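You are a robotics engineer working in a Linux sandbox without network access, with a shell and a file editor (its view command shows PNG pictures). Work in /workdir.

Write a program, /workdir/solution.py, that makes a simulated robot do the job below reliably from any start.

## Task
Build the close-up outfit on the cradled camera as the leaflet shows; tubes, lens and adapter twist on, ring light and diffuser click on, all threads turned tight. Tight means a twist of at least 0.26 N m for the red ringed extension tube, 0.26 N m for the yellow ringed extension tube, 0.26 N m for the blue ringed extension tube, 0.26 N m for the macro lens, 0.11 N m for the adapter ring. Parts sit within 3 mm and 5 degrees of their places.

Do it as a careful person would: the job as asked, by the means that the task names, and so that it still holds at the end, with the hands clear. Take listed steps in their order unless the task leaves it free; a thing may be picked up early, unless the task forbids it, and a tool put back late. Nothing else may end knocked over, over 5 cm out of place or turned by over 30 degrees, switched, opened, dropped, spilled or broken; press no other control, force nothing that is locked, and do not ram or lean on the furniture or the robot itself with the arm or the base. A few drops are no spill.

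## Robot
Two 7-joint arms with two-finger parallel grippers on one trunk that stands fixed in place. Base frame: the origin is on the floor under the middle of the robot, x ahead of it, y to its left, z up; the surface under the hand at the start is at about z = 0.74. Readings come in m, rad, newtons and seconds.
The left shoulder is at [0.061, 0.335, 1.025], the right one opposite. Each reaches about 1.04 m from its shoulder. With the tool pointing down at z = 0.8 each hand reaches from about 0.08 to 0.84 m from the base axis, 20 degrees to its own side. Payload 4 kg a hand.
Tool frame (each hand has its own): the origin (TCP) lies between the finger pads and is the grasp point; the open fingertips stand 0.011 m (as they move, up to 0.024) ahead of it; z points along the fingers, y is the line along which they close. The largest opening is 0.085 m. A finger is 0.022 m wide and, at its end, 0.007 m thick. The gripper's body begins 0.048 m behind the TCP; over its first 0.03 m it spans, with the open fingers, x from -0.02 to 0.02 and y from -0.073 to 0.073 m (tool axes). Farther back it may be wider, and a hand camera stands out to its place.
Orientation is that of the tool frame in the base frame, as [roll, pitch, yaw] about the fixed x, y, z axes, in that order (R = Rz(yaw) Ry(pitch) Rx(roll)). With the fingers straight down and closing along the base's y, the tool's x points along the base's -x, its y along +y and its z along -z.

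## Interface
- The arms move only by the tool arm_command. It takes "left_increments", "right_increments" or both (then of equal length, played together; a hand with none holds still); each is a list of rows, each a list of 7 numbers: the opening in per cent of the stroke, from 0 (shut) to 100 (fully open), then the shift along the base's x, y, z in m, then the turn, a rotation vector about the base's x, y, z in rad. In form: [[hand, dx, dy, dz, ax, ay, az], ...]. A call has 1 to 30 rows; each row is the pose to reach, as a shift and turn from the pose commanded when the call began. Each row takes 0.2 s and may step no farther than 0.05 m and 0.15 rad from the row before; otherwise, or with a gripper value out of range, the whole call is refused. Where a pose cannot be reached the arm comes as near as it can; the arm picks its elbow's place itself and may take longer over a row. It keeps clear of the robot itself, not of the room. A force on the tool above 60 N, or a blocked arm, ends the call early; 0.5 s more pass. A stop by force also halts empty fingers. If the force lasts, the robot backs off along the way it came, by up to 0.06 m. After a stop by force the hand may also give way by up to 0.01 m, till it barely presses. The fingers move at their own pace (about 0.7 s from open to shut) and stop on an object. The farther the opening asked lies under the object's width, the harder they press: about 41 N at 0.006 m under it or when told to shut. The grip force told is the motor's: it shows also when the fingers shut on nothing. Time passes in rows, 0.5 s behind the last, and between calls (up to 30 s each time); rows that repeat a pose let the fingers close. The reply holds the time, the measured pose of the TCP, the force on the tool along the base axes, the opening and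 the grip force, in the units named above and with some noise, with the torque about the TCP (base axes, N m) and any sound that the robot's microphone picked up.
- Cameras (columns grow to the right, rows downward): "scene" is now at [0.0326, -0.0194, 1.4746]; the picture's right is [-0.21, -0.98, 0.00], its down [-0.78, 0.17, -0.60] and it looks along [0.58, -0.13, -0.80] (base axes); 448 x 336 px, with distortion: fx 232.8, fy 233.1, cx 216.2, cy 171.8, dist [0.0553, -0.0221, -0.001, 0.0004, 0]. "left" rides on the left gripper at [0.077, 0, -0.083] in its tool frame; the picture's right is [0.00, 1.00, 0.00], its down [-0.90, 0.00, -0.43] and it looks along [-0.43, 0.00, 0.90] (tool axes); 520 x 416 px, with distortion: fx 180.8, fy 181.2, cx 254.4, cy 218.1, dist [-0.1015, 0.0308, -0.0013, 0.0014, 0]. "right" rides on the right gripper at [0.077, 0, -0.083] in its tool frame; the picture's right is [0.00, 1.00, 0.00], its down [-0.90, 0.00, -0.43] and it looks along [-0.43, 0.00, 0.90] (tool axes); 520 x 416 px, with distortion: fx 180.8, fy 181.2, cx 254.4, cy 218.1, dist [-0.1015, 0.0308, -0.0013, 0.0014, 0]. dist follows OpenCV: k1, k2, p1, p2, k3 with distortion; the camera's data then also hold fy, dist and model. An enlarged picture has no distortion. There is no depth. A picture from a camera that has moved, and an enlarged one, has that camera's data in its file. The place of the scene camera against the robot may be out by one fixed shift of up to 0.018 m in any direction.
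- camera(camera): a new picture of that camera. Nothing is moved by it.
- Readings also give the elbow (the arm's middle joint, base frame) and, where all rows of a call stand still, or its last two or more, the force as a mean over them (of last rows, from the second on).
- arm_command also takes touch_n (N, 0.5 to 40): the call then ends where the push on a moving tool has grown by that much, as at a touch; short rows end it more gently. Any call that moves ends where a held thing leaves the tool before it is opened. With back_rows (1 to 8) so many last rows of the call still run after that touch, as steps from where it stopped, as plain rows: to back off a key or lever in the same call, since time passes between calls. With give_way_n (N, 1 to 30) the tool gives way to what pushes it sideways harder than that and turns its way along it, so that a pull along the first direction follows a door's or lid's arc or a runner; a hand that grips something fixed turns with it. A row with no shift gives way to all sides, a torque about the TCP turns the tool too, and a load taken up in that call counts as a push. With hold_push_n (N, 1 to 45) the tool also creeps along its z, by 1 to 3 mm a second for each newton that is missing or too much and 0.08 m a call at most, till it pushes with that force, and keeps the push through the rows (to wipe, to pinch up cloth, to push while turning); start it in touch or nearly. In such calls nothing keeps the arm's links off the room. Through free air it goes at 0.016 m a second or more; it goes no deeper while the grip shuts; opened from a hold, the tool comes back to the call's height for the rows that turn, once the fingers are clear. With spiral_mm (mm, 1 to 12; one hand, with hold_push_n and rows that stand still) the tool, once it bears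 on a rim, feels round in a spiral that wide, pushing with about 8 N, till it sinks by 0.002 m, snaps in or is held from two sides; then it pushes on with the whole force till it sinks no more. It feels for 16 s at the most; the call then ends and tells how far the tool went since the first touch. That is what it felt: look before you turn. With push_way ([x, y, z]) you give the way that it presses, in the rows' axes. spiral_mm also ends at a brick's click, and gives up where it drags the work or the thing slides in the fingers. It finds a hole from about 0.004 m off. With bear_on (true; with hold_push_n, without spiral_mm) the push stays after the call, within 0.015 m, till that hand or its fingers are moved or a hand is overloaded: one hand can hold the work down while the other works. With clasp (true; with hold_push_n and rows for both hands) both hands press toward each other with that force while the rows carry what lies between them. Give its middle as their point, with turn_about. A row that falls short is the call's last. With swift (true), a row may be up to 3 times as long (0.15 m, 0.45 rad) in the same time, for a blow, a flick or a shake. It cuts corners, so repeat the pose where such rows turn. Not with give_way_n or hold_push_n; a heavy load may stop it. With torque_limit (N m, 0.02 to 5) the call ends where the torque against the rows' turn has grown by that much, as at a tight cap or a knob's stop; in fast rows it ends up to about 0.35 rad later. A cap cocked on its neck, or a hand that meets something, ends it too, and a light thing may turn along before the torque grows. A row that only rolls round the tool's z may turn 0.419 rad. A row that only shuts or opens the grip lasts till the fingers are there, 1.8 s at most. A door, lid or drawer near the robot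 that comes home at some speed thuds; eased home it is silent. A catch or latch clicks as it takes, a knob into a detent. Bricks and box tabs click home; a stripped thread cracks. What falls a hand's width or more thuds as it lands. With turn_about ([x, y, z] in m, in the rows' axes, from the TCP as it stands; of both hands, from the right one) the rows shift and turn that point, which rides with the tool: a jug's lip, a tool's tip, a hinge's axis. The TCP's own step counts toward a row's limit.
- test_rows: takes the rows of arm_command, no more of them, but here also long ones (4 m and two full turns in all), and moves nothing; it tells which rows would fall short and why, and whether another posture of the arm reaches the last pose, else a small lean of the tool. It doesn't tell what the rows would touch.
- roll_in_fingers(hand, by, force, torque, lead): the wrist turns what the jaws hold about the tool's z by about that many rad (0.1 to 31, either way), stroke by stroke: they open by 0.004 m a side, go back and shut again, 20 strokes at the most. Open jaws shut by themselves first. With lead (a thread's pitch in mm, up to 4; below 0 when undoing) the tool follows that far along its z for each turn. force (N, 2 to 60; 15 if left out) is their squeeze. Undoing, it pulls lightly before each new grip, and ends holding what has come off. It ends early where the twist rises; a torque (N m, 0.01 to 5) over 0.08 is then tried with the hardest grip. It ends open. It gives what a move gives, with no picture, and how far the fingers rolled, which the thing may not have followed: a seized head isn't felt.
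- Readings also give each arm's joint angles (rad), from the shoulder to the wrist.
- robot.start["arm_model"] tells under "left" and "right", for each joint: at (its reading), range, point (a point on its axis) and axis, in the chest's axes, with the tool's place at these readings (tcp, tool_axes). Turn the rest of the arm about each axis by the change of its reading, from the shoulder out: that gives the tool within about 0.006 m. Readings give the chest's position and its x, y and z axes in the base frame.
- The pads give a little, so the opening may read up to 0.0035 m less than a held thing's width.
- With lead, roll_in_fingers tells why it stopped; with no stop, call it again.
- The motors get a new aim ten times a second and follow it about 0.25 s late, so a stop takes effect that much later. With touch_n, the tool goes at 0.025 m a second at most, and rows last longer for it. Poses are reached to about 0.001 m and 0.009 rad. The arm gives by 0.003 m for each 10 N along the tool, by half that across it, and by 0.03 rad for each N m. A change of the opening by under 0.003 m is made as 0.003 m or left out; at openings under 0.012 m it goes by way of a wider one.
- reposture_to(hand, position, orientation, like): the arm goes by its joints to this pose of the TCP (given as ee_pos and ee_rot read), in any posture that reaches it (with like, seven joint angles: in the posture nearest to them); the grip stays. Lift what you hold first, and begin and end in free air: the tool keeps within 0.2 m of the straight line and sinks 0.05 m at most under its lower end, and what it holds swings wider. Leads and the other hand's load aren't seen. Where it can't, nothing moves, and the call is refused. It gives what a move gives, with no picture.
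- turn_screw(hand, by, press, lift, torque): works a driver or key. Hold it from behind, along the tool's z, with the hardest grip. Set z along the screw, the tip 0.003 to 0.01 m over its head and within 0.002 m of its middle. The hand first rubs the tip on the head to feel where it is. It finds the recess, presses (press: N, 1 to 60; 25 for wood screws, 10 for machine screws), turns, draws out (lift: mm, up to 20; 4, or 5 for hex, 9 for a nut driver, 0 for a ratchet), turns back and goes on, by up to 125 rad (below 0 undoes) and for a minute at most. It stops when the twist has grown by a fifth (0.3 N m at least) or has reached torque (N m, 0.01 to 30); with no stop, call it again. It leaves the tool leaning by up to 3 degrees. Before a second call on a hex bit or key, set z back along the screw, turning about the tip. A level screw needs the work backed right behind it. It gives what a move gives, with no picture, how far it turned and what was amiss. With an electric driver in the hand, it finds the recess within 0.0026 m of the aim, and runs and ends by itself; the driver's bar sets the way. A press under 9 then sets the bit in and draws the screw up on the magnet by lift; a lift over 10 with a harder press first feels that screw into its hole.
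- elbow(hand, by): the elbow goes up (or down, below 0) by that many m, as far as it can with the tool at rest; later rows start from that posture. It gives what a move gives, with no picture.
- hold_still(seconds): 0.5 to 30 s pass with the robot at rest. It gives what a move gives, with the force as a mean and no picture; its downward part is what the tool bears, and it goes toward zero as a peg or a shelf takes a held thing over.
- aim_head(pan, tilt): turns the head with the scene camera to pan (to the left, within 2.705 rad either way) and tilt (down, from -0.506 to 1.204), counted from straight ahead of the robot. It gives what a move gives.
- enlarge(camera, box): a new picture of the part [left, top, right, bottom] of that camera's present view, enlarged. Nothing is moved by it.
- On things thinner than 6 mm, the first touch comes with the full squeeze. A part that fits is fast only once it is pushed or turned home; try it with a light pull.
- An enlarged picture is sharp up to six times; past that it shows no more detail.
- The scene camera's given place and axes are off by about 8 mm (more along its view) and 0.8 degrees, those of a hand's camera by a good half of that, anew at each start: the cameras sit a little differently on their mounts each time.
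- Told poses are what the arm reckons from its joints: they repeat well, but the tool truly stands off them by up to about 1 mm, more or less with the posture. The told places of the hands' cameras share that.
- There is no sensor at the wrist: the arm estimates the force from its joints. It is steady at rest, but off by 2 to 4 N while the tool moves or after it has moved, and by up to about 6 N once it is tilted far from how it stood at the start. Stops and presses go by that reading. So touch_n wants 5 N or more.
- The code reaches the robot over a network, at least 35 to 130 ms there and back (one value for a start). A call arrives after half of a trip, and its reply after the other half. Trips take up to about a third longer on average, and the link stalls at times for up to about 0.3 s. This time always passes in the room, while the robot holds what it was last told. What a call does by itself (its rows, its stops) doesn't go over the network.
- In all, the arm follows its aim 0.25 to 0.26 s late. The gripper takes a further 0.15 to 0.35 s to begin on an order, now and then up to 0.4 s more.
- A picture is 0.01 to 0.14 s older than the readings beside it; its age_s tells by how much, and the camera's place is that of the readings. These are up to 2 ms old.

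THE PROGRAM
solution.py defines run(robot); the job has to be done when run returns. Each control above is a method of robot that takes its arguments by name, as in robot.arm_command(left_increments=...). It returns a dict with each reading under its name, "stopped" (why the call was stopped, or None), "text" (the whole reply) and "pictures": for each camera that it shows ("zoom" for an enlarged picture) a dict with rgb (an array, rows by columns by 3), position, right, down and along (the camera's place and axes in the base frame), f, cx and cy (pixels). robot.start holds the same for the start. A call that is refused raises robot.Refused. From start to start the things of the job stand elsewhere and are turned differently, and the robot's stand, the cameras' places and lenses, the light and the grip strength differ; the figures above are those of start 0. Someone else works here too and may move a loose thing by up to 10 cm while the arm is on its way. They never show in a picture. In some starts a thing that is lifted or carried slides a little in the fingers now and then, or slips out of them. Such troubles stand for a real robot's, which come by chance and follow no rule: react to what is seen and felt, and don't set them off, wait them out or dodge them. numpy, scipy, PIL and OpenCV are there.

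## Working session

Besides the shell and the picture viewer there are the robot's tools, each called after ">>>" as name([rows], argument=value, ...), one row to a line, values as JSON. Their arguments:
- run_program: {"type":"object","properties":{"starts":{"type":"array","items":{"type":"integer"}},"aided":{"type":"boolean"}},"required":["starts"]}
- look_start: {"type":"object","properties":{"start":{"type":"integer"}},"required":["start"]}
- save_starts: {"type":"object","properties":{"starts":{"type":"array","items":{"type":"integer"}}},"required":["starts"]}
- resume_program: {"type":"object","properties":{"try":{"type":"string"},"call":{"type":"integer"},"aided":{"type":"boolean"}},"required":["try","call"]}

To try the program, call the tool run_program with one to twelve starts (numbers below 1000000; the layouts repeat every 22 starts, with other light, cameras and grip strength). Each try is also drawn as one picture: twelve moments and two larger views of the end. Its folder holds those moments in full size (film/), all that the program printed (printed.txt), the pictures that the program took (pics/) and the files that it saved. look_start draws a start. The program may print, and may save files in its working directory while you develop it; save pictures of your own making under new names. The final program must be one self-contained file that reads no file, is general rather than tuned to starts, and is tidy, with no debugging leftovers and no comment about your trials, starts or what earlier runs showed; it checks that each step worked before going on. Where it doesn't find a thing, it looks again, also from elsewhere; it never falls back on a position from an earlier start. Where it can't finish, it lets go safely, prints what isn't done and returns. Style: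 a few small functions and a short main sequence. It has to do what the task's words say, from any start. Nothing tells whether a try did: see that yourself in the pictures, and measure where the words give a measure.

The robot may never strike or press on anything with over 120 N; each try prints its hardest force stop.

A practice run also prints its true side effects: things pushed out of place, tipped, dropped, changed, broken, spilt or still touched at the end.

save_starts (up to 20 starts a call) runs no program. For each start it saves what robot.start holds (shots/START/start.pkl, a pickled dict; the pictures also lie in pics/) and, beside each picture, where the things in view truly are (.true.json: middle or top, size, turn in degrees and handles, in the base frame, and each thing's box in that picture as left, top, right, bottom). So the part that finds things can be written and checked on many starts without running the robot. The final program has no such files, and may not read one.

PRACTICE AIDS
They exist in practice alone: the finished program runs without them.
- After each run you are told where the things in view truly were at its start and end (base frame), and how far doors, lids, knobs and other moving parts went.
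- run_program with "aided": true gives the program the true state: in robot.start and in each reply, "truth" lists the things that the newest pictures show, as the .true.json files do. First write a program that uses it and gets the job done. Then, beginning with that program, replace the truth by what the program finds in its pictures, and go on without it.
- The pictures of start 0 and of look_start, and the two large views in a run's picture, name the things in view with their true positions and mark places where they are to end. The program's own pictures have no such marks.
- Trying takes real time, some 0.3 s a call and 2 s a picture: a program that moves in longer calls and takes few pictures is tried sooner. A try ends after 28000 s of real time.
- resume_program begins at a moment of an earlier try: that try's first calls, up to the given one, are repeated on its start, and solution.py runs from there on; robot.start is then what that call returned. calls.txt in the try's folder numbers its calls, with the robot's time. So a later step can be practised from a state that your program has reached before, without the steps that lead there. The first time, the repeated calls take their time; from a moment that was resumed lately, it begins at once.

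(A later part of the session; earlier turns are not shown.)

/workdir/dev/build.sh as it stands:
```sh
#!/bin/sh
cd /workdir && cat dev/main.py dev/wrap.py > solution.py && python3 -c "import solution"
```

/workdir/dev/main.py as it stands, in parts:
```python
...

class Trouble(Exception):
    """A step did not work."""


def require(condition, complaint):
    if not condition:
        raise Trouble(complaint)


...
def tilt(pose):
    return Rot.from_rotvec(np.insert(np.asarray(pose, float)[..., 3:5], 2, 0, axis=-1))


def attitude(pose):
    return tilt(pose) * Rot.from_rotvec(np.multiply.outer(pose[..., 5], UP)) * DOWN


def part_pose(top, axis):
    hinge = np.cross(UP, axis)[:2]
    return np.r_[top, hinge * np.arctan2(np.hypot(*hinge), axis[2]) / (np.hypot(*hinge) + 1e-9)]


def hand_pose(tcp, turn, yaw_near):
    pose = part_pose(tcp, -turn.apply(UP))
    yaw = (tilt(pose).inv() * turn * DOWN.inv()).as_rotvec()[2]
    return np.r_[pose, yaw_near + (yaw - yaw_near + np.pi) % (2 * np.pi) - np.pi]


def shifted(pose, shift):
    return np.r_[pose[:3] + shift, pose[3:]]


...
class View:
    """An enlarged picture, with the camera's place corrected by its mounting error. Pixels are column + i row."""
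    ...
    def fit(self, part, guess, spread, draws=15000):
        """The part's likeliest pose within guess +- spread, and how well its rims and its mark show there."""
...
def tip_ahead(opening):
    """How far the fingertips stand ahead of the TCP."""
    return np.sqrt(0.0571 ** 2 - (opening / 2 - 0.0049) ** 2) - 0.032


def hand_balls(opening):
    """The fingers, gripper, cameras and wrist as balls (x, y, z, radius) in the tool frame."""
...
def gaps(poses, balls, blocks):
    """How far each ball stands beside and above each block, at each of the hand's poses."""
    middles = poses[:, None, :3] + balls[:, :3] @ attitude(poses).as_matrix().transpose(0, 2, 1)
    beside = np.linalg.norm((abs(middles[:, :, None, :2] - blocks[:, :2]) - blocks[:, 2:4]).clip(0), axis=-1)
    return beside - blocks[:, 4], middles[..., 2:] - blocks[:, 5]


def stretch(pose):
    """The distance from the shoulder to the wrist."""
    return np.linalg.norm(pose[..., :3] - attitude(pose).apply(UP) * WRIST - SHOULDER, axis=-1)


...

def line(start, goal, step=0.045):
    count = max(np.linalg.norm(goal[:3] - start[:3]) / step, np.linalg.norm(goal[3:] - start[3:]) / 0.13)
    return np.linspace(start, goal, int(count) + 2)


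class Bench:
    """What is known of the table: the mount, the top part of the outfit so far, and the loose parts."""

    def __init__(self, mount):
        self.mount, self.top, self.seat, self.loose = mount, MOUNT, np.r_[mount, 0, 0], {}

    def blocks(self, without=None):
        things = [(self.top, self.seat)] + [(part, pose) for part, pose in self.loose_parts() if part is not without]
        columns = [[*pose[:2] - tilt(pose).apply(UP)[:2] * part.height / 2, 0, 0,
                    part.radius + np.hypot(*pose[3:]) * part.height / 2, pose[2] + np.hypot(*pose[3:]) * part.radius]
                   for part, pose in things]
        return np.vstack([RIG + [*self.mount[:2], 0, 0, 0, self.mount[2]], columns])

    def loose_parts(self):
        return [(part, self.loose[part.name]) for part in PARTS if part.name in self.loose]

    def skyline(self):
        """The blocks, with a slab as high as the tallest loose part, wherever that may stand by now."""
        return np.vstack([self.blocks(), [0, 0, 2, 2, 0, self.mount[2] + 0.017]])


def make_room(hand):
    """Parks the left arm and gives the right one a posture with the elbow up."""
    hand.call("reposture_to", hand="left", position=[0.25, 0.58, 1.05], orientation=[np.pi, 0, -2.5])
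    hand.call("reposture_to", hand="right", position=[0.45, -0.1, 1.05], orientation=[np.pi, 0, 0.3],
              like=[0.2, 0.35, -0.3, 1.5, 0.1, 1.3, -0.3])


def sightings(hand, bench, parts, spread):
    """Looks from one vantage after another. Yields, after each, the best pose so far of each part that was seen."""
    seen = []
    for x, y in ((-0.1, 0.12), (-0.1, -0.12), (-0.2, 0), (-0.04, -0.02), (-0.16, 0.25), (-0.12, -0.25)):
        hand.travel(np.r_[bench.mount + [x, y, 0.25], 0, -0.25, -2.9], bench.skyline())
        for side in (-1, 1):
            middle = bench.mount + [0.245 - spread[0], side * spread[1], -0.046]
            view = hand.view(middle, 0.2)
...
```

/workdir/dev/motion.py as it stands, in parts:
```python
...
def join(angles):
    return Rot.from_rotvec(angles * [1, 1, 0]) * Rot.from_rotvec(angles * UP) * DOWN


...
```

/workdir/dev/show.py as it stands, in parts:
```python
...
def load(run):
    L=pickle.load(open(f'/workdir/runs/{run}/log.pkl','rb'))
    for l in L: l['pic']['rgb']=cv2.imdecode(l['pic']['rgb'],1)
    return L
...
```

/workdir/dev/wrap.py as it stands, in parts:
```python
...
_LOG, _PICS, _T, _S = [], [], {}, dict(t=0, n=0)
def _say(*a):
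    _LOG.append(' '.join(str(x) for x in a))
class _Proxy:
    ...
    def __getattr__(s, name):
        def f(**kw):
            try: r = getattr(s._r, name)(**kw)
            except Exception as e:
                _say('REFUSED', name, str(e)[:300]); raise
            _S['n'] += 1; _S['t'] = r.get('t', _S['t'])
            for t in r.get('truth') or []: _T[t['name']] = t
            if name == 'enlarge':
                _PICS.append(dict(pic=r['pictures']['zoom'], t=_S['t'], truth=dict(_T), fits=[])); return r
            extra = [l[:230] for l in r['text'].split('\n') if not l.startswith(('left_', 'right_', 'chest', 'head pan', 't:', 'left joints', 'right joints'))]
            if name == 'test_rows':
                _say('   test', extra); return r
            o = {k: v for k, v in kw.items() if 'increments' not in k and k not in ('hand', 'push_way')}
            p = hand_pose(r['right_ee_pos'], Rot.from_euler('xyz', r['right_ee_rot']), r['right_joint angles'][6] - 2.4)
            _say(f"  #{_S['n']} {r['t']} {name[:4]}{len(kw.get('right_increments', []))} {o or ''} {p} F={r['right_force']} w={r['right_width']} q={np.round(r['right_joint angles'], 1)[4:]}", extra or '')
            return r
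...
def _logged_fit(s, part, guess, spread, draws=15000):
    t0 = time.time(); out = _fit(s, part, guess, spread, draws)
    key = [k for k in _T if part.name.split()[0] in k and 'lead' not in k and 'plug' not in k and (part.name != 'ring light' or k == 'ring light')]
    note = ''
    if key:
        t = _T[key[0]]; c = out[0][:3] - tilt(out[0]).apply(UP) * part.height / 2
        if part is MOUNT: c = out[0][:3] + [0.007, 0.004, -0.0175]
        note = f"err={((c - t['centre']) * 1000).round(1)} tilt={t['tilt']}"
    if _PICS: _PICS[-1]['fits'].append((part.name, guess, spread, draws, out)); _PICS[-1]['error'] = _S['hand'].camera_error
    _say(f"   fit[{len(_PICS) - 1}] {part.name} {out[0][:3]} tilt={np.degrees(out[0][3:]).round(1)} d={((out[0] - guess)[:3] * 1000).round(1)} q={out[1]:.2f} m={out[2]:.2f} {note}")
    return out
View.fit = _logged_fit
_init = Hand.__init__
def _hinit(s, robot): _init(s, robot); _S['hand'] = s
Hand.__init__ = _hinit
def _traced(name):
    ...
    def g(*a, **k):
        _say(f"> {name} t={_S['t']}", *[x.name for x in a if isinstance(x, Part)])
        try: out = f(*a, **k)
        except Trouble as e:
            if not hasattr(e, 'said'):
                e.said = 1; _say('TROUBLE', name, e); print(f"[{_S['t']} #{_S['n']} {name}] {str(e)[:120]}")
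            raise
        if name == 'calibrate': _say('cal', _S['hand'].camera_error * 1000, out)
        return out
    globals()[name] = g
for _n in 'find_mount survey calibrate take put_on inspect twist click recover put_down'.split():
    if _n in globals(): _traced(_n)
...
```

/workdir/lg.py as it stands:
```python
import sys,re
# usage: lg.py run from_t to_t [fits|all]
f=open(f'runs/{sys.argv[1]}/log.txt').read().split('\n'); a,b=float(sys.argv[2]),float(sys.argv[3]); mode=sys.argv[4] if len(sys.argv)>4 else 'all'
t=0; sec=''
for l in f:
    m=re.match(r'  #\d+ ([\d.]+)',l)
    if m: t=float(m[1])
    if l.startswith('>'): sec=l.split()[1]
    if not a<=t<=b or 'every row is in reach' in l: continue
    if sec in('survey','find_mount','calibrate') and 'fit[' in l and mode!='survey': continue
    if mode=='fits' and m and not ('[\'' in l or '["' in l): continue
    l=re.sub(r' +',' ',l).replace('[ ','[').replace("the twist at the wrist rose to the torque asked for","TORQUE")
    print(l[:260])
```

View /workdir/pics/a.png

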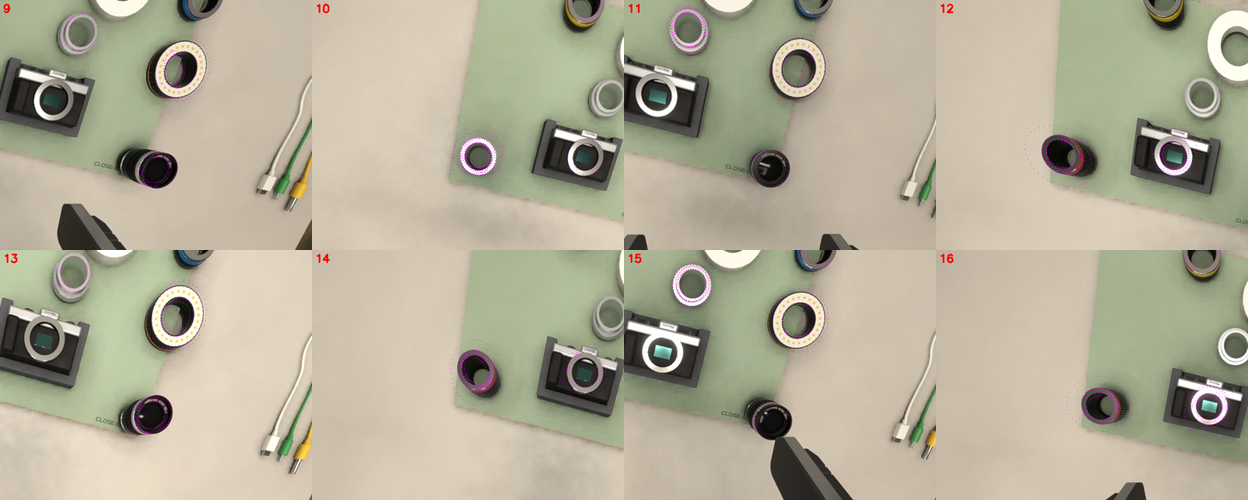

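```bash
cd /workdir; cp dev/main.py dev/old/main_v1.py; python3 - <<'E'
s=open('dev/main.py').read()
head_end=s.index('class Trouble'); 
head='''"""Builds the close-up outfit on the cradled camera, guided by the cameras on the hands."""
from collections import namedtuple

import cv2
import numpy as np
from scipy.ndimage import maximum_filter1d
from scipy.optimize import least_squares
from scipy.spatial.transform import Rotation as Rot

UP = np.array([0.0, 0.0, 1.0])
DOWN = Rot.from_rotvec([np.pi, 0, 0])
RANDOM = np.random.default_rng(0)

# sink: how deep a part ends in the one below. rims: its sharp circular edges, as (radius, depth under the top).
# mark: a circle of telling colour, as (radius, depth, weights on log RGB, least value). grip: how deep the fingertips go.
# lead, torque: the pitch of its thread and the twist to tighten it with. snap: how far a part goes down as it clicks on.
# wall: the middle radius of the wall, for a part too wide for the jaws.
Part = namedtuple("Part", "name height sink radius rims mark grip lead torque snap wall", defaults=[0] * 5)
TUBE = [(0.0211, 0), (0.0274, 0)]
MOUNT = Part("camera mount", 0.044, 0, 0.029, [(0.0213, 0), (0.0287, 0)], (0.003, 0.004, (-1, 0.5, 0.5), 0.2))
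PARTS = [
    Part("red tube", 0.041, 0.0045, 0.029, TUBE, (0.028, 0.005, (1, -1, 0), 0.25), 0.022, lead=1, torque=0.42),
    Part("yellow tube", 0.025, 0.005, 0.029, TUBE, (0.028, 0.005, (0.3, 0.7, -1), 0.35), 0.015, lead=1, torque=0.42),
    Part("blue tube", 0.018, 0.005, 0.029, TUBE, (0.028, 0.005, (-0.7, -0.3, 1), 0.25), 0.010, lead=1, torque=0.42),
    Part("macro lens", 0.060, 0.005, 0.029, [(0.0275, 0), (0.0278, 0.0155)], (0.012, 0, (0, -1, 0), 0.8), 0.025,
         lead=1, torque=0.42),
    Part("adapter ring", 0.020, 0.003, 0.029, [(0.0196, 0), (0.0238, 0), (0.028, 0.0085)], (0.022, 0, (0, 1, 0), -0.7),
         0.0135, lead=0.75, torque=0.25),
    Part("ring light", 0.017, 0.0075, 0.043, [(0.027, 0), (0.0404, 0)], (0.034, 0, (0, 1, 0), -0.4), 0.007,
         snap=0.0075, wall=0.0337),
    Part("diffuser", 0.017, 0.0065, 0.047, [(0.0265, 0), (0.0463, 0)], (0.036, 0, (0, 1, 0), -0.3), 0.007,
         snap=0.001, wall=0.0367),
]

# Blocks are (x, y, half length, half width, corner radius, top). The rig is given from the middle of the mount:
# table, work board, cradled camera, and the leaning leaflet in three steps.
RIG = np.array([[0, 0, 2, 2, 0, -0.0515], [0.075, 0.004, 0.165, 0.21, 0, -0.0435], [0.003, 0.004, 0.043, 0.064, 0, 0.005],
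                [0.46, 0, 0.2, 0.3, 0, 0.01], [0.49, 0, 0.2, 0.3, 0, 0.08], [0.53, 0, 0.2, 0.3, 0, 0.22]])
WORK_AREA = np.array([0.57, -0.05, 0.79])

# The right arm; the left one is its mirror image.
SHOULDER, WRIST, REACH, STROKE = np.array([0.06, -0.33, 1.025]), 0.31, 0.72, 0.085
READY, PARKED = np.array([0.45, -0.1, 1.05, 0, 0, 0.3]), np.array([0.25, -0.58, 1.05, 0, 0, -0.6])
ELBOW_UP = [0.2, 0.35, -0.3, 1.5, 0.1, 1.3, -0.3]
YAWS = np.arange(-1.25, 2.8, 0.2)
HOVER = 0.07


'''
mid=s[head_end:s.index('def stretch(pose)')]
tail='''def line(start, goal, step=0.045):
    count = max(np.linalg.norm(goal[:3] - start[:3]) / step, np.linalg.norm(goal[3:] - start[3:]) / 0.13)
    return np.linspace(start, goal, int(count) + 2)


class Hand:
    """A hand with its camera. Its load is the held part, with the top and the axis of that in the tool frame."""

    def __init__(self, robot, side):
        self.robot, self.side, self.mirror = robot, side, np.array([1, 1 if side == "right" else -1] * 3)
        self.opening, self.load, self.camera_error = STROKE, None, np.zeros(6)
        self.read(robot.start)
        self.lens = robot.start["pictures"][side]
        self.eye = self.turn.inv().apply(self.lens["position"] - self.pose[:3])
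        self.eye_axes = self.turn.inv().apply([self.lens[key] for key in ("right", "down", "along")])

    def read(self, reply):
        place, angles, joints, self.width = (reply[f"{self.side}_{key}"] for key in ("ee_pos", "ee_rot", "joint angles", "width"))
        self.turn = Rot.from_euler("xyz", angles)
        self.pose = hand_pose(place, self.turn, (joints[6] + 0.6) * self.mirror[5])
        return reply

    def stretch(self, pose):
        """The distance from the shoulder to the wrist."""
        return np.linalg.norm(pose[..., :3] + tilt(pose).apply(UP) * WRIST - SHOULDER * self.mirror[:3], axis=-1)

    def reposture(self, pose):
        pose = pose * self.mirror
        self.read(self.robot.reposture_to(hand=self.side, position=pose[:3].tolist(), orientation=[np.pi, 0, pose[5]],
                                          like=ELBOW_UP))

    def rows(self, way):
        way = np.array(way)
        turns = (attitude(way[1:]) * attitude(way[0]).inv()).as_rotvec()
        rows = np.c_[np.full(len(turns), self.opening / STROKE * 100), way[1:, :3] - way[0, :3], turns]
        return {f"{self.side}_increments": rows.tolist()}

    def command(self, way, **options):
        return self.read(self.robot.arm_command(**self.rows(way), **options))

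    def can_follow(self, *goals):
        return "short" not in self.robot.test_rows(**self.rows([*np.linspace(self.pose, goals[0], 12), *goals[1:]]))["text"]

    def follow(self, *goals):
        way = [self.pose]
        for goal in goals:
            way += list(line(way[-1], goal)[1:])
        for first in range(0, len(way) - 1, 20):
            stopped = self.command(way[first:first + 21])["stopped"]
            require(not stopped, stopped)
        require(np.linalg.norm(self.pose[:3] - way[-1][:3]) < 0.01, "the arm fell short")

    def travel(self, goal, blocks):
        """Moves to goal on a low way that clears the blocks."""
        balls = hand_balls(max(self.width, self.opening))
        if self.load:
            part, top, axis = self.load
            balls = np.vstack([balls, np.r_[top + axis * (part.radius - part.height), part.radius]])
        way = line(self.pose, goal)
        beside, above = gaps(way, balls, blocks)
        lifts = np.where(beside < balls[:, 3:] + 0.015, balls[:, 3:] + 0.015 - above, 0).max(axis=(1, 2))
        way[:, 2] += maximum_filter1d(lifts, 3)
        self.follow(*way, goal)

    def feel(self, goal, force, step):
        """Moves slowly to goal; True if something was touched on the way."""
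        return bool(self.command(line(self.pose, goal, step), touch_n=force)["stopped"])

    def press(self, force, **options):
        return self.command([self.pose] * 3, hold_push_n=force, push_way=[0, 0, -1], **options)

    def grip(self, opening):
        self.opening = opening
        self.command([self.pose] * 2)

    def let_go(self, opening):
        """Opens the fingers this far and draws them back."""
        self.load = None
        self.grip(opening)
        goal = shifted(self.pose, tilt(self.pose).apply(UP) * 0.045)
        for _ in range(3):
            if not self.command(line(self.pose, goal))["stopped"]:
                break
        self.opening = STROKE

    def hold(self, part, pose):
        self.load = part, self.turn.inv().apply(pose[:3] - self.pose[:3]), self.turn.inv().apply(tilt(pose).apply(UP))

    def held_pose(self):
        return part_pose(self.pose[:3] + self.turn.apply(self.load[1]), self.turn.apply(self.load[2]))

    def carrying(self, top, yaw):
        """The hand's pose at about this yaw that has its load upright, with its top there."""
        turn = Rot.from_rotvec(UP * (yaw - self.pose[5])) * tilt(self.held_pose()).inv() * self.turn
        return hand_pose(top - turn.apply(self.load[1]), turn, yaw)

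    def view(self, point, radius):
        x, y, z = self.eye_axes @ (self.turn.inv().apply(point - self.pose[:3]) - self.eye)
        middle = np.array([self.lens["cx"], self.lens["cy"]]) + self.lens["f"] * np.array([x, y]) / z
        size = np.array(self.lens["rgb"].shape[1::-1])
        half = np.minimum(np.array([1.25, 1]) * max(35, self.lens["f"] * radius / z), size / 2)
        middle = np.clip(middle, half, size - half)
        reply = self.robot.enlarge(camera=self.side, box=np.r_[middle - half, middle + half].clip(0).tolist())
        return View(reply["pictures"]["zoom"], self.camera_error)

    def look(self, part, guess, off=0.015, askew=0.45):
        """The pose of a part close by that is within off metres and askew radians of guess."""
        view = self.view(guess[:3], part.radius + off + 0.005)
        pose, outlined, _ = view.fit(part, guess, np.array([off, off, 0.7 * off, askew, askew]))
        require(outlined > 0.35, f"the {part.name} is not seen where it should be")
        return pose


class Arms:
    """Both hands. One works at a time, while the other is parked."""

    def __init__(self, robot):
        self.left, self.right = Hand(robot, "left"), Hand(robot, "right")
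        self.left.reposture(PARKED)
        self.right.reposture(READY)
        self.working = self.right

    def use(self, hand, bench):
        if hand is not self.working:
            self.working.travel(READY * self.working.mirror, bench.skyline())
            self.working.reposture(PARKED)
            hand.reposture(READY)
            self.working = hand
        if not hand.camera_error.any():
            calibrate(hand, bench)
        return hand

    def handiest(self, pose):
        """The right hand, unless a part at this pose is a long stretch for it and a shorter one for the left."""
        left, right = (hand.stretch(shifted(pose, UP * HOVER)) for hand in (self.left, self.right))
        return self.left if right > max(left + 0.03, REACH + 0.09) else self.right


class Bench:
    """What is known of the table: the mount, the top part of the outfit so far with its pose, and the loose parts."""

    def __init__(self, mount):
        self.mount, self.top, self.seat, self.loose = mount, MOUNT, np.r_[mount, 0, 0], {}

    def place_of(self, part):
        return shifted(self.seat, UP * (part.height - part.sink))

    def blocks(self, without=None):
        things = [(self.top, self.seat)]
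        things += [(part, self.loose[part.name]) for part in PARTS if part.name in self.loose and part is not without]
        columns = [[*pose[:2] - tilt(pose).apply(UP)[:2] * part.height / 2, 0, 0,
                    part.radius + np.hypot(*pose[3:]) * part.height / 2, pose[2] + np.hypot(*pose[3:]) * part.radius]
                   for part, pose in things]
        return np.vstack([RIG + [*self.mount[:2], 0, 0, 0, self.mount[2]], columns])

    def skyline(self):
        """The blocks, with a slab as high as the tallest loose part, wherever that may stand by now."""
        return np.vstack([self.blocks(), [0, 0, 2, 2, 0, self.mount[2] + 0.017]])


def search(hand, bench, parts, tiles, spread):
    """Looks at the tiles from one vantage after another till all the parts are seen. Returns their poses by name."""
    seen = []
    for x, y in ((-0.1, 0.1), (-0.1, -0.12), (-0.2, 0), (-0.04, -0.02), (-0.16, 0.25), (-0.12, -0.25)):
        hand.travel(np.r_[bench.mount + [x, y, 0.25], 0, -0.25, 0], bench.skyline())
        for tile in bench.mount + tiles:
            view = hand.view(tile, 0.19)
            for part in parts:
                pose, outlined, marked = view.fit(part, np.r_[tile + UP * part.height, 0, 0], spread, 60000)
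                seen.append((outlined * marked, part, pose))
        found, taken = {}, [] if MOUNT in parts else [(bench.top, bench.seat)]
        for merit, part, pose in sorted(seen, key=lambda sighting: -sighting[0]):
            free = all(np.hypot(*(pose - other)[:2]) > 0.7 * (part.radius + thing.radius) for thing, other in taken)
            if merit > 0.45 and free and part.name not in found:
                found[part.name] = pose
                taken.append((part, pose))
        if len(found) == len(parts):
            break
    require(parts[0].name in found, f"the {parts[0].name} was not found")
    return found


def find_mount(hand):
    tiles = [[0, y, -MOUNT.height] for y in (-0.14, 0.14)]
    found = search(hand, Bench(WORK_AREA), [MOUNT], tiles, np.array([0.16, 0.16, 0.02, 0.05, 0.05]))
    return calibrate(hand, Bench(found[MOUNT.name][:3]))


def survey(hand, bench, parts):
    tiles = [[x, y, -0.046] for x in (-0.08, 0.18) for y in (-0.19, 0.19)]
    bench.loose = search(hand, bench, parts, tiles, np.array([0.14, 0.2, 0.008, 0.45, 0.45]))


def calibrate(hand, bench):
    """Finds the mounting error of the hand's camera from views of the outfit's top all round. Returns that top's place."""
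    top, shots = bench.seat[:3], []
    for offset in ((-0.08, 0.1, 0.22, 0, 0, -0.05), (-0.02, 0, 0.06, 0, 0, -0.65), (0.01, -0.035, 0.075, 0.42, 0, 0.25),
                   (-0.05, -0.015, 0.11, 0.15, -0.4, 1.05), (-0.02, 0.025, 0.075, -0.38, -0.2, 1.95),
                   (0, 0, 0.06, 0, 0, 2.55), (-0.03, -0.12, 0.22, 0, 0, 2.25)):
        vantage = shifted(offset * hand.mirror, top)
        vantage[:2] -= max(0, hand.stretch(vantage) - 0.7) * hand.mirror[:2]
        hand.travel(vantage, bench.skyline())
        view = hand.view(top, 0.055)
        pose, outlined, _ = view.fit(bench.top, bench.seat, np.array([0.035, 0.035, 0.03, 0.08, 0.08]))
        if outlined > 0.4:
            shots.append((view, (pose[:3] - view.eye) @ view.axes))
    require(len(shots) > 4, f"the {bench.top.name} does not show clearly")

    def miss(x, view, seen):
        told = Rot.from_rotvec(-x[3:6]).apply((x[6:] - view.eye) @ view.axes - x[:3])
        ratio = np.linalg.norm(told) / np.linalg.norm(seen)
        return np.r_[told / ratio - seen, 0.06 * (ratio - 1)]

    solution = least_squares(lambda x: np.concatenate([miss(x, *shot) for shot in shots]), np.r_[np.zeros(6), top],
                             loss="soft_l1", f_scale=0.0005, x_scale=0.001).x
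    hand.camera_error = solution[:6]
    return solution[6:]


def grip_width(part):
    """The opening with which the fingers go down, and the one at which they hold the part."""
    return (0.04, 0.02) if part.wall else (0.076, 0.056)


def choose_grip(hand, bench, part):
    """The roomiest grip that the arm reaches, and the pose over it from which the camera sees the part."""
    pose, (opening, width) = bench.loose[part.name], grip_width(part)
    axis, grips, hovers, leans = tilt(pose).apply(UP), [], [], []
    for yaw in YAWS * hand.mirror[5]:
        for lean in np.linspace(-0.8, 0.8, 17):
            turn = attitude(np.r_[pose, yaw]) * Rot.from_rotvec([0, lean, 0])
            tcp = pose[:3] - axis * (part.grip - 0.006 * abs(np.sin(lean))) - turn.apply(UP) * tip_ahead(width)
            centred = hand_pose(tcp, turn, yaw)
            for side in {-part.wall, part.wall}:
                grips.append(shifted(centred, turn.apply([0, side, 0])))
                hovers.append(shifted(centred, axis * HOVER))
                leans.append(lean)
    grips, hovers, balls = np.array(grips), np.array(hovers), hand_balls(opening)
    costs = 10 * np.square(leans) + 0.1 * abs(grips[:, 5] - hand.pose[5])
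    for poses in grips, hovers:
        beside, above = gaps(poses, balls, bench.blocks(without=part))
        room = np.hypot(beside.clip(0), above.clip(0)) - balls[:, 3:]
        costs += np.exp(-room / 0.004).sum(axis=(1, 2)) + np.where(hand.stretch(poses) < REACH, 0, np.inf)
    for index in np.argsort(costs)[:40]:
        if costs[index] < 100 and hand.can_follow(hovers[index], grips[index]):
            return grips[index], hovers[index]
    raise Trouble(f"no grip reaches the {part.name}")


def take(hand, bench, part):
    """Picks the part up where close looks show it. Returns the hand's pose at the grip."""
    opening, width = grip_width(part)
    grip, hover = choose_grip(hand, bench, part)
    for _ in range(3):
        hand.travel(hover, bench.skyline())
        pose = bench.loose[part.name] = hand.look(part, bench.loose[part.name])
        pose[3:] *= np.hypot(*pose[3:]) > 0.05
        grip, hover = choose_grip(hand, bench, part)
        if np.linalg.norm((hover - hand.pose) * [1, 1, 1, 0.05, 0.05, 0.05]) < 0.008:
            break
    axis = tilt(pose).apply(UP)
    hand.opening = opening
    hand.follow(shifted(grip, axis * HOVER), shifted(grip, axis * (part.grip + 0.008)))
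    hand.look(part, pose, 0.004, 0.1)
    require(not hand.feel(grip, 10, 0.005), f"the fingers met something beside the {part.name}")
    hand.grip(0)
    require(abs(hand.width - width) < 0.006, f"the {part.name} is not in the fingers")
    hand.hold(part, pose)
    del bench.loose[part.name]
    hand.follow(shifted(grip, axis * HOVER))
    return grip


def put_on(hand, bench, part):
    """Lowers the held part into its seat, aiming by a look at both."""
    depth = part.sink - part.snap
    for _ in range(3):
        options = [hand.carrying(bench.place_of(part)[:3] + UP * 0.045, yaw) for yaw in YAWS * hand.mirror[5]]
        options = [shifted(pose, -2 * part.radius * np.array([np.cos(pose[5]), np.sin(pose[5]), 0])) for pose in options]
        beside = min(options, key=lambda pose: abs(hand.stretch(pose) - 0.6) + 0.02 * abs(pose[5] - hand.pose[5]))
        hand.travel(beside, bench.skyline())
        seat = hand.look(bench.top, bench.seat, 0.008, 0.03)
        hand.hold(part, hand.look(part, hand.held_pose()))
        goal = hand.carrying(seat[:3] + UP * (part.height - depth), hand.pose[5])
        hand.follow(shifted(goal, UP * 0.03), shifted(goal, UP * (depth + 0.004)))
        hand.feel(shifted(goal, -UP * 0.008), 6, 0.002)
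        if depth and hand.pose[2] - goal[2] > 0.5 * depth - 0.0015:
            hand.press(10, spiral_mm=3)
        if hand.pose[2] - goal[2] < max(0.4 * depth, 0.001):
            return hand.let_go(grip_width(part)[1] + 0.015)
        hand.follow(shifted(hand.pose, UP * 0.03))
    raise Trouble(f"the {part.name} does not go into its seat")


def put_back(hand, bench, grip):
    """Lowers the held part to where it was taken from."""
    axis = tilt(grip).apply(UP)
    hand.travel(shifted(grip, axis * HOVER), bench.skyline())
    hand.feel(shifted(grip, -axis * 0.005), 6, 0.004)


def inspect(hand, bench, part):
    """The pose of the part on the outfit, and how far it stands above its place: infinite if off-centre or askew."""
    place = bench.place_of(part)
    hand.travel(np.r_[shifted(place, UP * 0.055), 0.5 * hand.mirror[5]], bench.skyline())
    pose = hand.look(part, shifted(place, UP * part.snap / 2), 0.012)
    return pose, pose[2] - place[2] if np.hypot(*(pose - place)[:2]) < 0.0025 and np.hypot(*pose[3:]) < 0.06 else np.inf


def twist(hand, part, top):
    """Turns the part till the torque is reached with no more turn to speak of."""
    grip = np.r_[top + UP * (tip_ahead(0.056) - part.grip), 0, 0, hand.pose[5]]
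    hand.opening = 0.07
    hand.follow(shifted(grip, UP * (part.grip + 0.003)))
    require(not hand.feel(grip, 10, 0.005), f"the fingers met the {part.name}")
    for _ in range(4):
        reply = hand.read(hand.robot.roll_in_fingers(hand=hand.side, by=15 if part.lead < 1 else 3, force=20,
                                                     torque=part.torque, lead=part.lead))
        if "torque asked" in (reply["stopped"] or "") and abs(reply["fingers rolled"]) < 0.15:
            return hand.let_go(0.07)
    raise Trouble(f"the {part.name} does not come tight")


def click(hand, part, top):
    """Presses the part with both fingertips till it is heard to snap on."""
    touch = np.r_[top + UP * tip_ahead(0.062), 0, 0, hand.pose[5]]
    hand.opening = 0.062
    hand.follow(shifted(touch, UP * 0.005))
    hand.feel(shifted(touch, -UP * 0.005), 6, 0.002)
    require(any("snap" in hand.press(force)["text"] for force in (14, 20, 26, 32, 38)), f"the {part.name} does not click on")
    hand.let_go(0.062)


def place(arms, bench, part):
    """Finds the part and sets it on the outfit."""
    if part.name not in bench.loose:
        survey(arms.use(arms.right, bench), bench, PARTS[PARTS.index(part):])
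    hand = arms.use(arms.handiest(bench.loose[part.name]), bench)
    grip = None
    try:
        grip = take(hand, bench, part)
        put_on(hand, bench, part)
    except Trouble:
        if grip is not None and hand.load and hand.width > 0.01:
            put_back(hand, bench, grip)
        hand.let_go(grip_width(part)[0])
        bench.loose.pop(part.name, None)
        raise
    bench.loose[part.name] = bench.place_of(part)
    bench.loose[part.name], proud = inspect(arms.use(arms.right, bench), bench, part)
    require(proud < part.snap + 0.0025, f"the {part.name} does not sit right")


def fasten(arms, bench, part):
    """Twists or clicks the part home and sees that it is in its place."""
    try:
        (twist if part.torque else click)(arms.right, part, bench.loose[part.name][:3])
    except Trouble:
        arms.right.let_go(0.07)
        raise
    pose, proud = inspect(arms.right, bench, part)
    require(proud < 0.0025, f"the {part.name} is not in its place")
    bench.top, bench.seat = part, pose * [1, 1, 1, 0, 0]
    del bench.loose[part.name]


def persist(step, *arguments):
    for tries_left in (3, 2, 1, 0):
        try:
            return step(*arguments)
        except Trouble as trouble:
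            if not tries_left:
                raise
            print(f"{trouble}; trying again")


def run(robot):
    left_to_do = [part.name for part in PARTS]
    try:
        arms = Arms(robot)
        bench = Bench(persist(find_mount, arms.right))
        for part in PARTS:
            persist(place, arms, bench, part)
            persist(fasten, arms, bench, part)
            left_to_do.remove(part.name)
        arms.right.travel(READY, bench.skyline())
    except (Trouble, robot.Refused) as trouble:
        print(f"Stopped: {trouble}. Not done: {', '.join(left_to_do) or 'drawing the hand back'}.")
'''
open('dev/main.py','w').write(head+mid+tail)
w=open('dev/wrap.py').read()
w=w.replace("""            p = hand_pose(r['right_ee_pos'], Rot.from_euler('xyz', r['right_ee_rot']), r['right_joint angles'][6] - 2.4)
            _say(f"  #{_S['n']} {r['t']} {name[:4]}{len(kw.get('right_increments', []))} {o or ''} {p} F={r['right_force']} w={r['right_width']} q={np.round(r['right_joint angles'], 1)[4:]}", extra or '')""",
"""            sd = 'left' if kw.get('hand') == 'left' or 'left_increments' in kw else 'right'
            o = {k: v for k, v in o.items() if k not in ('like', 'position', 'orientation')}
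            p = hand_pose(r[sd + '_ee_pos'], Rot.from_euler('xyz', r[sd + '_ee_rot']), (r[sd + '_joint angles'][6] + .6) * (1 if sd == 'right' else -1))
            _say(f"  #{_S['n']} {r['t']} {sd[0].upper()} {name[:4]}{len(kw.get(sd + '_increments', []))} {o or ''} {p} F={r[sd + '_force']} w={r[sd + '_width']} q={np.round(r[sd + '_joint angles'], 1)[4:]}", extra or '')
            for l in extra:
                if ('heard' in l and 'snap' not in l) or 'left the tool' in l: _say('EVENT', l)""")
w=w.replace("""_PICS[-1]['error'] = _S['hand'].camera_error""","""_PICS[-1]['error'] = s.error""")
w=w.replace("""_init = Hand.__init__
def _hinit(s, robot): _init(s, robot); _S['hand'] = s
Hand.__init__ = _hinit""","""_init = View.__init__
def _vinit(s, picture, error): _init(s, picture, error); s.error = error
View.__init__ = _vinit""")
w=w.replace("_S['hand'].camera_error * 1000","a[0].side, a[0].camera_error * 1000").replace("recover put_down","put_back")
w=w.replace("""e.said = 1; _say('TROUBLE', name, e); print(f"[{_S['t']} #{_S['n']} {name}] {str(e)[:120]}")""","""e.said = 1; _say('TROUBLE', name, e); print(f"[{_S['t']} #{_S['n']} {name}]", end=' ')""")
open('dev/wrap.py','w').write(w)
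E
sh dev/build.sh; wc -l dev/main.py
```

```text
576 dev/main.py
```

```bash
cd /workdir; python3 - <<'E'
s=open('dev/main.py').read()
def rep(a,b):
    global s
    assert s.count(a)==1,(s.count(a),a); s=s.replace(a,b)
rep('''    del bench.loose[part.name]
    hand.follow(shifted(grip, axis * HOVER))
    return grip
''','''    hand.snapped = False
''')
rep('''"""Picks the part up where close looks show it. Returns the hand's pose at the grip."""''','''"""Grips the part where close looks show it."""''')
rep('''    depth = part.sink - part.snap
''','''    depth = part.sink - part.snap
    hand.follow(shifted(hand.pose, tilt(hand.held_pose()).apply(UP) * HOVER))
''')
rep('''    grip = None
    try:
        grip = take(hand, bench, part)
        put_on(hand, bench, part)
    except Trouble:
        if grip is not None and hand.load and hand.width > 0.01:
            put_back(hand, bench, grip)
        hand.let_go(grip_width(part)[0])
        bench.loose.pop(part.name, None)
        raise
''','''    try:
        take(hand, bench, part)
        grip = hand.pose
        del bench.loose[part.name]
        put_on(hand, bench, part)
    except Trouble:
        bench.loose.pop(part.name, None)
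        if hand.load and hand.width > 0.01:
            put_back(hand, bench, grip)
        hand.let_go(grip_width(part)[0])
        raise
''')
rep('''        self.opening, self.load, self.camera_error = STROKE, None, np.zeros(6)''','''        self.opening, self.load, self.snapped, self.camera_error = STROKE, None, False, np.zeros(6)''')
rep('''        self.pose = hand_pose(place, self.turn, (joints[6] + 0.6) * self.mirror[5])
''','''        self.pose = hand_pose(place, self.turn, (joints[6] + 0.6) * self.mirror[5])
        self.snapped |= "heard: snap" in reply.get("text", "")
''')
rep('''    require(any("snap" in hand.press(force)["text"] for force in (14, 20, 26, 32, 38)), f"the {part.name} does not click on")
''','''    for force in 14, 20, 26, 32, 38:
        if not hand.snapped:
            hand.press(force)
    require(hand.snapped, f"the {part.name} does not click on")
''')
open('dev/main.py','w').write(s)
E
sh dev/build.sh; grep -rh "heard" runs/*/printed.txt runs/*/log.txt runs/*/calls.txt 2>/dev/null | cut -c1-300 | head -5
```

```text
[18] t=190.3 p=[ 0.5407 -0.1183  0.9571] rot=[ 0.0067 -0.0036 -1.5746] F=[-1.5, 0.6, 14.4] M=[-0.64, 0.08, 0.06] w=0.0684 ff=10.7 j7=0.998 ['heard: snap']
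[24] t=224.2 p=[ 0.5404 -0.1183  0.9694] rot=[ 0.0052 -0.0052 -1.5706] F=[-5.1, -3.2, 22.6] M=[-0.29, 0.21, -0.02] w=0.0612 ff=8.7 j7=1.004 ['heard: snap']
```

>>> run_program(starts=[0,13,8,15], aided=true)

```text
start 0: the program ran to its end; ended at 530 s after 267 calls; force stops 0; side effects: none; picture: runs/017_start0/film.png
truly, at the start (base frame, m): red ringed extension tube middle [0.48, 0.113, 0.765], turned 39.0 degrees; yellow ringed extension tube middle [0.618, 0.034, 0.76], turned -62.0 degrees; blue ringed extension tube middle [0.634, -0.054, 0.757], turned -79.0 degrees; macro lens middle [0.452, 0.019, 0.778], turned -100.0 degrees; adapter ring middle [0.645, -0.14, 0.758], turned -90.0 degrees; ring light middle [0.664, -0.334, 0.755], turned 107.0 degrees; diffuser ring middle [0.727, -0.18, 0.756], turned -90.0 degrees; cradled camera body middle [0.547, -0.115, 0.774], turned -90.0 degrees; close-up work board middle [0.615, -0.115, 0.755], turned -90.0 degrees; blue plug middle [0.499, 0.36, 0.746], turned -90.0 degrees; red plug middle [0.499, 0.4, 0.746], turned -90.0 degrees; blue lead middle [0.67, 0.36, 0.743]
truly, at the end (base frame, m): red ringed extension tube middle [0.54, -0.119, 0.807], turned 123.0 degrees; yellow ringed extension tube middle [0.54, -0.119, 0.835], turned 2.0 degrees; blue ringed extension tube middle [0.54, -0.119, 0.852], turned -22.0 degrees; macro lens middle [0.54, -0.119, 0.886], turned -90.0 degrees; adapter ring middle [0.54, -0.119, 0.922], turned -157.0 degrees; ring light middle [0.277, -0.06, 0.748], turned 131.0 degrees; diffuser ring middle [0.727, -0.18, 0.756], turned -90.0 degrees; white plug middle [0.5, -0.58, 0.745], turned -90.0 degrees; green plug middle [0.497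, -0.614, 0.746], turned -90.0 degrees; cradled camera body middle [0.547, -0.115, 0.774], turned -91.0 degrees; yellow plug middle [0.489, -0.651, 0.747], turned -90.0 degrees; red plug middle [0.499, 0.4, 0.746], turned -90.0 degrees; close-up work board middle [0.615, -0.115, 0.755], turned -90.0 degrees; white lead middle [0.67, -0.58, 0.743]; blue plug middle [0.499, 0.36, 0.746], turned -90.0 degrees
[431.6 #175 put_on] stopped in row 12 (right hand): the held thing left the tool; the commanded pose is now the measured one; trying again
[463.3 #207 survey] the ring light was not found; trying again
[496.3 #237 survey] the ring light was not found; trying again
[528.3 #267 survey] Stopped: the ring light was not found. Not done: ring light, diffuser.
end t 528.3

start 13: the program ran to its end; ended at 535 s after 239 calls; force stops 0; side effects: none; picture: runs/017_start13/film.png
truly, at the start (base frame, m): red ringed extension tube middle [0.629, 0.127, 0.768], turned -110.0 degrees; yellow ringed extension tube middle [0.721, 0.207, 0.758], turned 81.0 degrees; blue ringed extension tube middle [0.737, 0.109, 0.757], turned -160.0 degrees; macro lens middle [0.508, -0.155, 0.778], turned -62.0 degrees; adapter ring middle [0.696, 0.022, 0.758], turned -76.0 degrees; ring light middle [0.686, -0.232, 0.755], turned 95.0 degrees; diffuser ring middle [0.755, -0.084, 0.756], turned 10.0 degrees; cradled camera body middle [0.597, -0.015, 0.774], turned -90.0 degrees; close-up work board middle [0.665, -0.015, 0.755], turned -90.0 degrees
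truly, at the end (base frame, m): red ringed extension tube middle [0.59, -0.019, 0.807], turned 154.0 degrees; yellow ringed extension tube middle [0.59, -0.019, 0.835], turned 89.0 degrees; blue ringed extension tube middle [0.59, -0.019, 0.852], turned 70.0 degrees; macro lens middle [0.59, -0.019, 0.886], turned -124.0 degrees; adapter ring middle [0.59, -0.019, 0.922], turned -89.0 degrees; ring light middle [0.59, -0.019, 0.933], turned 94.0 degrees; diffuser ring middle [0.59, -0.019, 0.944], turned -6.0 degrees; cradled camera body middle [0.597, -0.015, 0.774], turned -91.0 degrees; close-up work board middle [0.665, -0.015, 0.755], turned -90.0 degrees; red plug middle [0.55, 0.5, 0.746], turned -90.0 degrees; blue plug middle [0.55, 0.46, 0.746], turned -90.0 degrees
end t 535.2

start 8: the program ran to its end; ended at 489 s after 233 calls; force stops 0; side effects: none; picture: runs/017_start8/film.png
truly, at the start (base frame, m): red ringed extension tube middle [0.598, 0.193, 0.768], turned -48.0 degrees; yellow ringed extension tube middle [0.776, 0.167, 0.76], turned -92.0 degrees; blue ringed extension tube middle [0.715, 0.05, 0.757], turned -90.0 degrees; macro lens middle [0.582, -0.123, 0.778], turned -27.0 degrees; adapter ring middle [0.695, -0.04, 0.758], turned -90.0 degrees; ring light middle [0.74, -0.221, 0.756], turned -91.0 degrees; diffuser ring middle [0.777, -0.08, 0.756], turned -90.0 degrees; blue plug middle [0.549, 0.46, 0.746], turned -90.0 degrees; cradled camera body middle [0.597, -0.015, 0.774], turned -90.0 degrees; red plug middle [0.549, 0.5, 0.746], turned -90.0 degrees; close-up work board middle [0.665, -0.015, 0.755], turned -90.0 degrees; blue lead middle [0.72, 0.46, 0.743]
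truly, at the end (base frame, m): red ringed extension tube middle [0.59, -0.019, 0.807], turned -157.0 degrees; yellow ringed extension tube middle [0.59, -0.019, 0.835], turned -85.0 degrees; blue ringed extension tube middle [0.59, -0.019, 0.852], turned -89.0 degrees; macro lens middle [0.59, -0.019, 0.886], turned -105.0 degrees; adapter ring middle [0.59, -0.019, 0.922], turned -78.0 degrees; ring light middle [0.59, -0.019, 0.933], turned -92.0 degrees; diffuser ring middle [0.59, -0.019, 0.944], turned -123.0 degrees; cradled camera body middle [0.597, -0.015, 0.774], turned -91.0 degrees; close-up work board middle [0.665, -0.015, 0.755], turned -90.0 degrees; red plug middle [0.549, 0.5, 0.746], turned -90.0 degrees; blue plug middle [0.549, 0.46, 0.746], turned -90.0 degrees
end t 489.2

start 15: the program ran to its end; ended at 565 s after 258 calls; force stops 0; side effects: none; picture: runs/017_start15/film.png
truly, at the start (base frame, m): red ringed extension tube middle [0.504, 0.081, 0.768], turned -114.0 degrees; yellow ringed extension tube middle [0.735, 0.062, 0.76], turned -5.0 degrees; blue ringed extension tube middle [0.743, 0.154, 0.755], turned 120.0 degrees; macro lens middle [0.476, -0.262, 0.778], turned 23.0 degrees; adapter ring middle [0.736, -0.02, 0.758], turned 94.0 degrees; ring light middle [0.664, -0.27, 0.756], turned -148.0 degrees; diffuser ring middle [0.727, -0.13, 0.756], turned -90.0 degrees; cradled camera body middle [0.547, -0.065, 0.774], turned -90.0 degrees; blue plug middle [0.499, 0.41, 0.746], turned -90.0 degrees; red plug middle [0.499, 0.45, 0.746], turned -90.0 degrees; close-up work board middle [0.615, -0.065, 0.755], turned -90.0 degrees; blue lead middle [0.67, 0.41, 0.743]; red lead middle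 [0.67, 0.45, 0.743]
truly, at the end (base frame, m): red ringed extension tube middle [0.54, -0.068, 0.807], turned 118.0 degrees; yellow ringed extension tube middle [0.54, -0.068, 0.835], turned 1.0 degrees; blue ringed extension tube middle [0.54, -0.068, 0.852], turned 10.0 degrees; macro lens middle [0.54, -0.068, 0.886], turned -130.0 degrees; adapter ring middle [0.54, -0.068, 0.922], turned 14.0 degrees; ring light middle [0.54, -0.068, 0.933], turned -103.0 degrees; diffuser ring middle [0.54, -0.068, 0.944], turned -133.0 degrees; cradled camera body middle [0.547, -0.064, 0.774], turned -90.0 degrees; close-up work board middle [0.615, -0.065, 0.755], turned -90.0 degrees; red plug middle [0.499, 0.45, 0.746], turned -90.0 degrees; blue plug middle [0.499, 0.41, 0.746], turned -90.0 degrees
[226.4 #105 take] the blue tube is not seen where it should be; trying again
end t 564.6
```

```bash
cd /workdir; python3 lg.py 017_start0 385 436 | cut -c1-250; grep -h EVENT runs/017*/log.txt | cut -c1-200
```

```text
 #159 400.4 R roll0 {'by': 15, 'force': 20, 'torque': 0.25, 'lead': 0.75} [0.5398 -0.1193 0.9392 0.0007 -0.0069 -1.764 ] F=[1.1, 0.7, -0.3] w=0.0708 q=[-0.3 1.2 -2. ] ['fingers rolled: 12.252', 'strokes: 6', 'stopped: TORQUE']
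 #160 412.1 R roll0 {'by': 15, 'force': 20, 'torque': 0.25, 'lead': 0.75} [0.5399 -0.1191 0.9402 0.0001 -0.0059 -1.896 ] F=[0.1, 0.7, 0.3] w=0.0712 q=[-0.3 1.2 -2.1] ['fingers rolled: 0.035', 'strokes: 2', 'stopped: TORQUE']
 #161 412.8 R arm_1 [0.5399 -0.1191 0.9402 0.0001 -0.0059 -1.896 ] F=[0.0, 0.6, 0.4] w=0.0712 q=[-0.3 1.2 -2.1] 
 #162 413.6 R arm_1 [0.5389 -0.1193 0.9849 -0.0002 -0.0069 -1.897 ] F=[0.8, 0.0, 0.0] w=0.0712 q=[-0.3 1.3 -2.1] 
> inspect t=413.6 adapter ring
 #163 418.6 R arm_20 [0.5404 -0.1188 0.9871 -0.0022 -0.0035 0.499 ] F=[0.4, -0.7, -0.6] w=0.0852 q=[0.1 1.3 0. ] 
 #164 419.3 R arm_1 [0.5404 -0.1183 0.9873 -0.0022 -0.0035 0.496 ] F=[-0.1, -0.6, -0.4] w=0.0852 q=[0.1 1.3 0. ] 
 fit[47] adapter ring [0.5396 -0.1185 0.9314] tilt=[-0.4 -0.7] d=[-0.3 -0.1 -0.7] q=0.57 m=1.00 err=[-0.3 0.4 -0.6] tilt=0
> take t=419.3 ring light
 #167 422.6 R arm_10 [0.6619 -0.3483 0.8519 0.163 -0.0069 0.5512] F=[-0.8, 0.6, -0.1] w=0.0852 q=[-0. 1.1 0.7] 
 fit[48] ring light [0.6645 -0.3347 0.7644] tilt=[9.4 -0.4] d=[2.2 -0.9 -1.1] q=0.74 m=1.00 err=[0.6 0.7 1. ] tilt=9
 #170 424.7 R arm_3 [0.646 -0.3109 0.8015 0.1609 -0.0037 0.5499] F=[-0.6, 1.1, -0.9] w=0.0404 q=[-0. 1. 0.6] 
 fit[49] ring light [0.6641 -0.3341 0.7637] tilt=[9.4 -0.4] d=[-0.4 0.6 -0.7] q=0.65 m=0.85 err=[0.2 1.3 0.3] tilt=9
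 #172 426.4 R arm_4 {'touch_n': 10} [0.6467 -0.3095 0.7864 0.1618 -0.0027 0.553 ] F=[-0.3, 1.2, 1.1] w=0.0404 q=[-0. 0.9 0.6] 
 #173 427.7 R arm_1 [0.6466 -0.3096 0.7864 0.1603 -0.012 0.5522] F=[-0.7, -0.3, 1.4] w=0.0184 q=[-0. 0.9 0.6] 
> put_on t=427.7 ring light
 #174 428.7 R arm_2 [0.6463 -0.3207 0.8565 0.1603 -0.012 0.5522] F=[0.8, 0.2, -1.5] w=0.0184 q=[-0. 1.1 0.6] 
 #175 431.6 R arm_13 [0.4996 -0.0551 0.9997 0.0071 -0.0048 -0.593 ] F=[2.2, 0.6, -1.0] w=0.0 q=[-0.1 1.3 -1.1] ['heard: thud', 'stopped in row 12 (right hand): the held thing left the tool; the commanded pose is now the measured one']
EVENT heard: thud
EVENT stopped in row 12 (right hand): the held thing left the tool; the commanded pose is now the measured one
TROUBLE put_on stopped in row 12 (right hand): the held thing left the tool; the commanded pose is now the measured one
 #176 433.0 R arm_1 [0.4994 -0.055 0.9997 0.0082 -0.0031 -0.591 ] F=[0.9, 1.2, 0.7] w=0.04 q=[-0.1 1.3 -1.1] 
 #177 434.0 R arm_2 [0.4999 -0.0555 1.0447 0.0082 -0.0031 -0.591 ] F=[-0.6, 1.3, -1.6] w=0.04 q=[-0.1 1.4 -1.1] 
> survey t=434.0
EVENT heard: thud
EVENT stopped in row 12 (right hand): the held thing left the tool; the commanded pose is now the measured one
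EVENT stopped in row 2 (right hand): the held thing left the tool; the commanded pose is now the measured one
EVENT stopped in row 1 (right hand): the held thing left the tool; the commanded pose is now the measured one
EVENT stopped in row 1 (right hand): the held thing left the tool; the commanded pose is now the measured one
EVENT stopped in row 1 (right hand): the held thing left the tool; the commanded pose is now the measured one
EVENT stopped in row 1 (right hand): the held thing left the tool; the commanded pose is now the measured one
EVENT stopped in row 1 (right hand): the held thing left the tool; the commanded pose is now the measured one
EVENT stopped in row 1 (right hand): the held thing left the tool; the commanded pose is now the measured one
```

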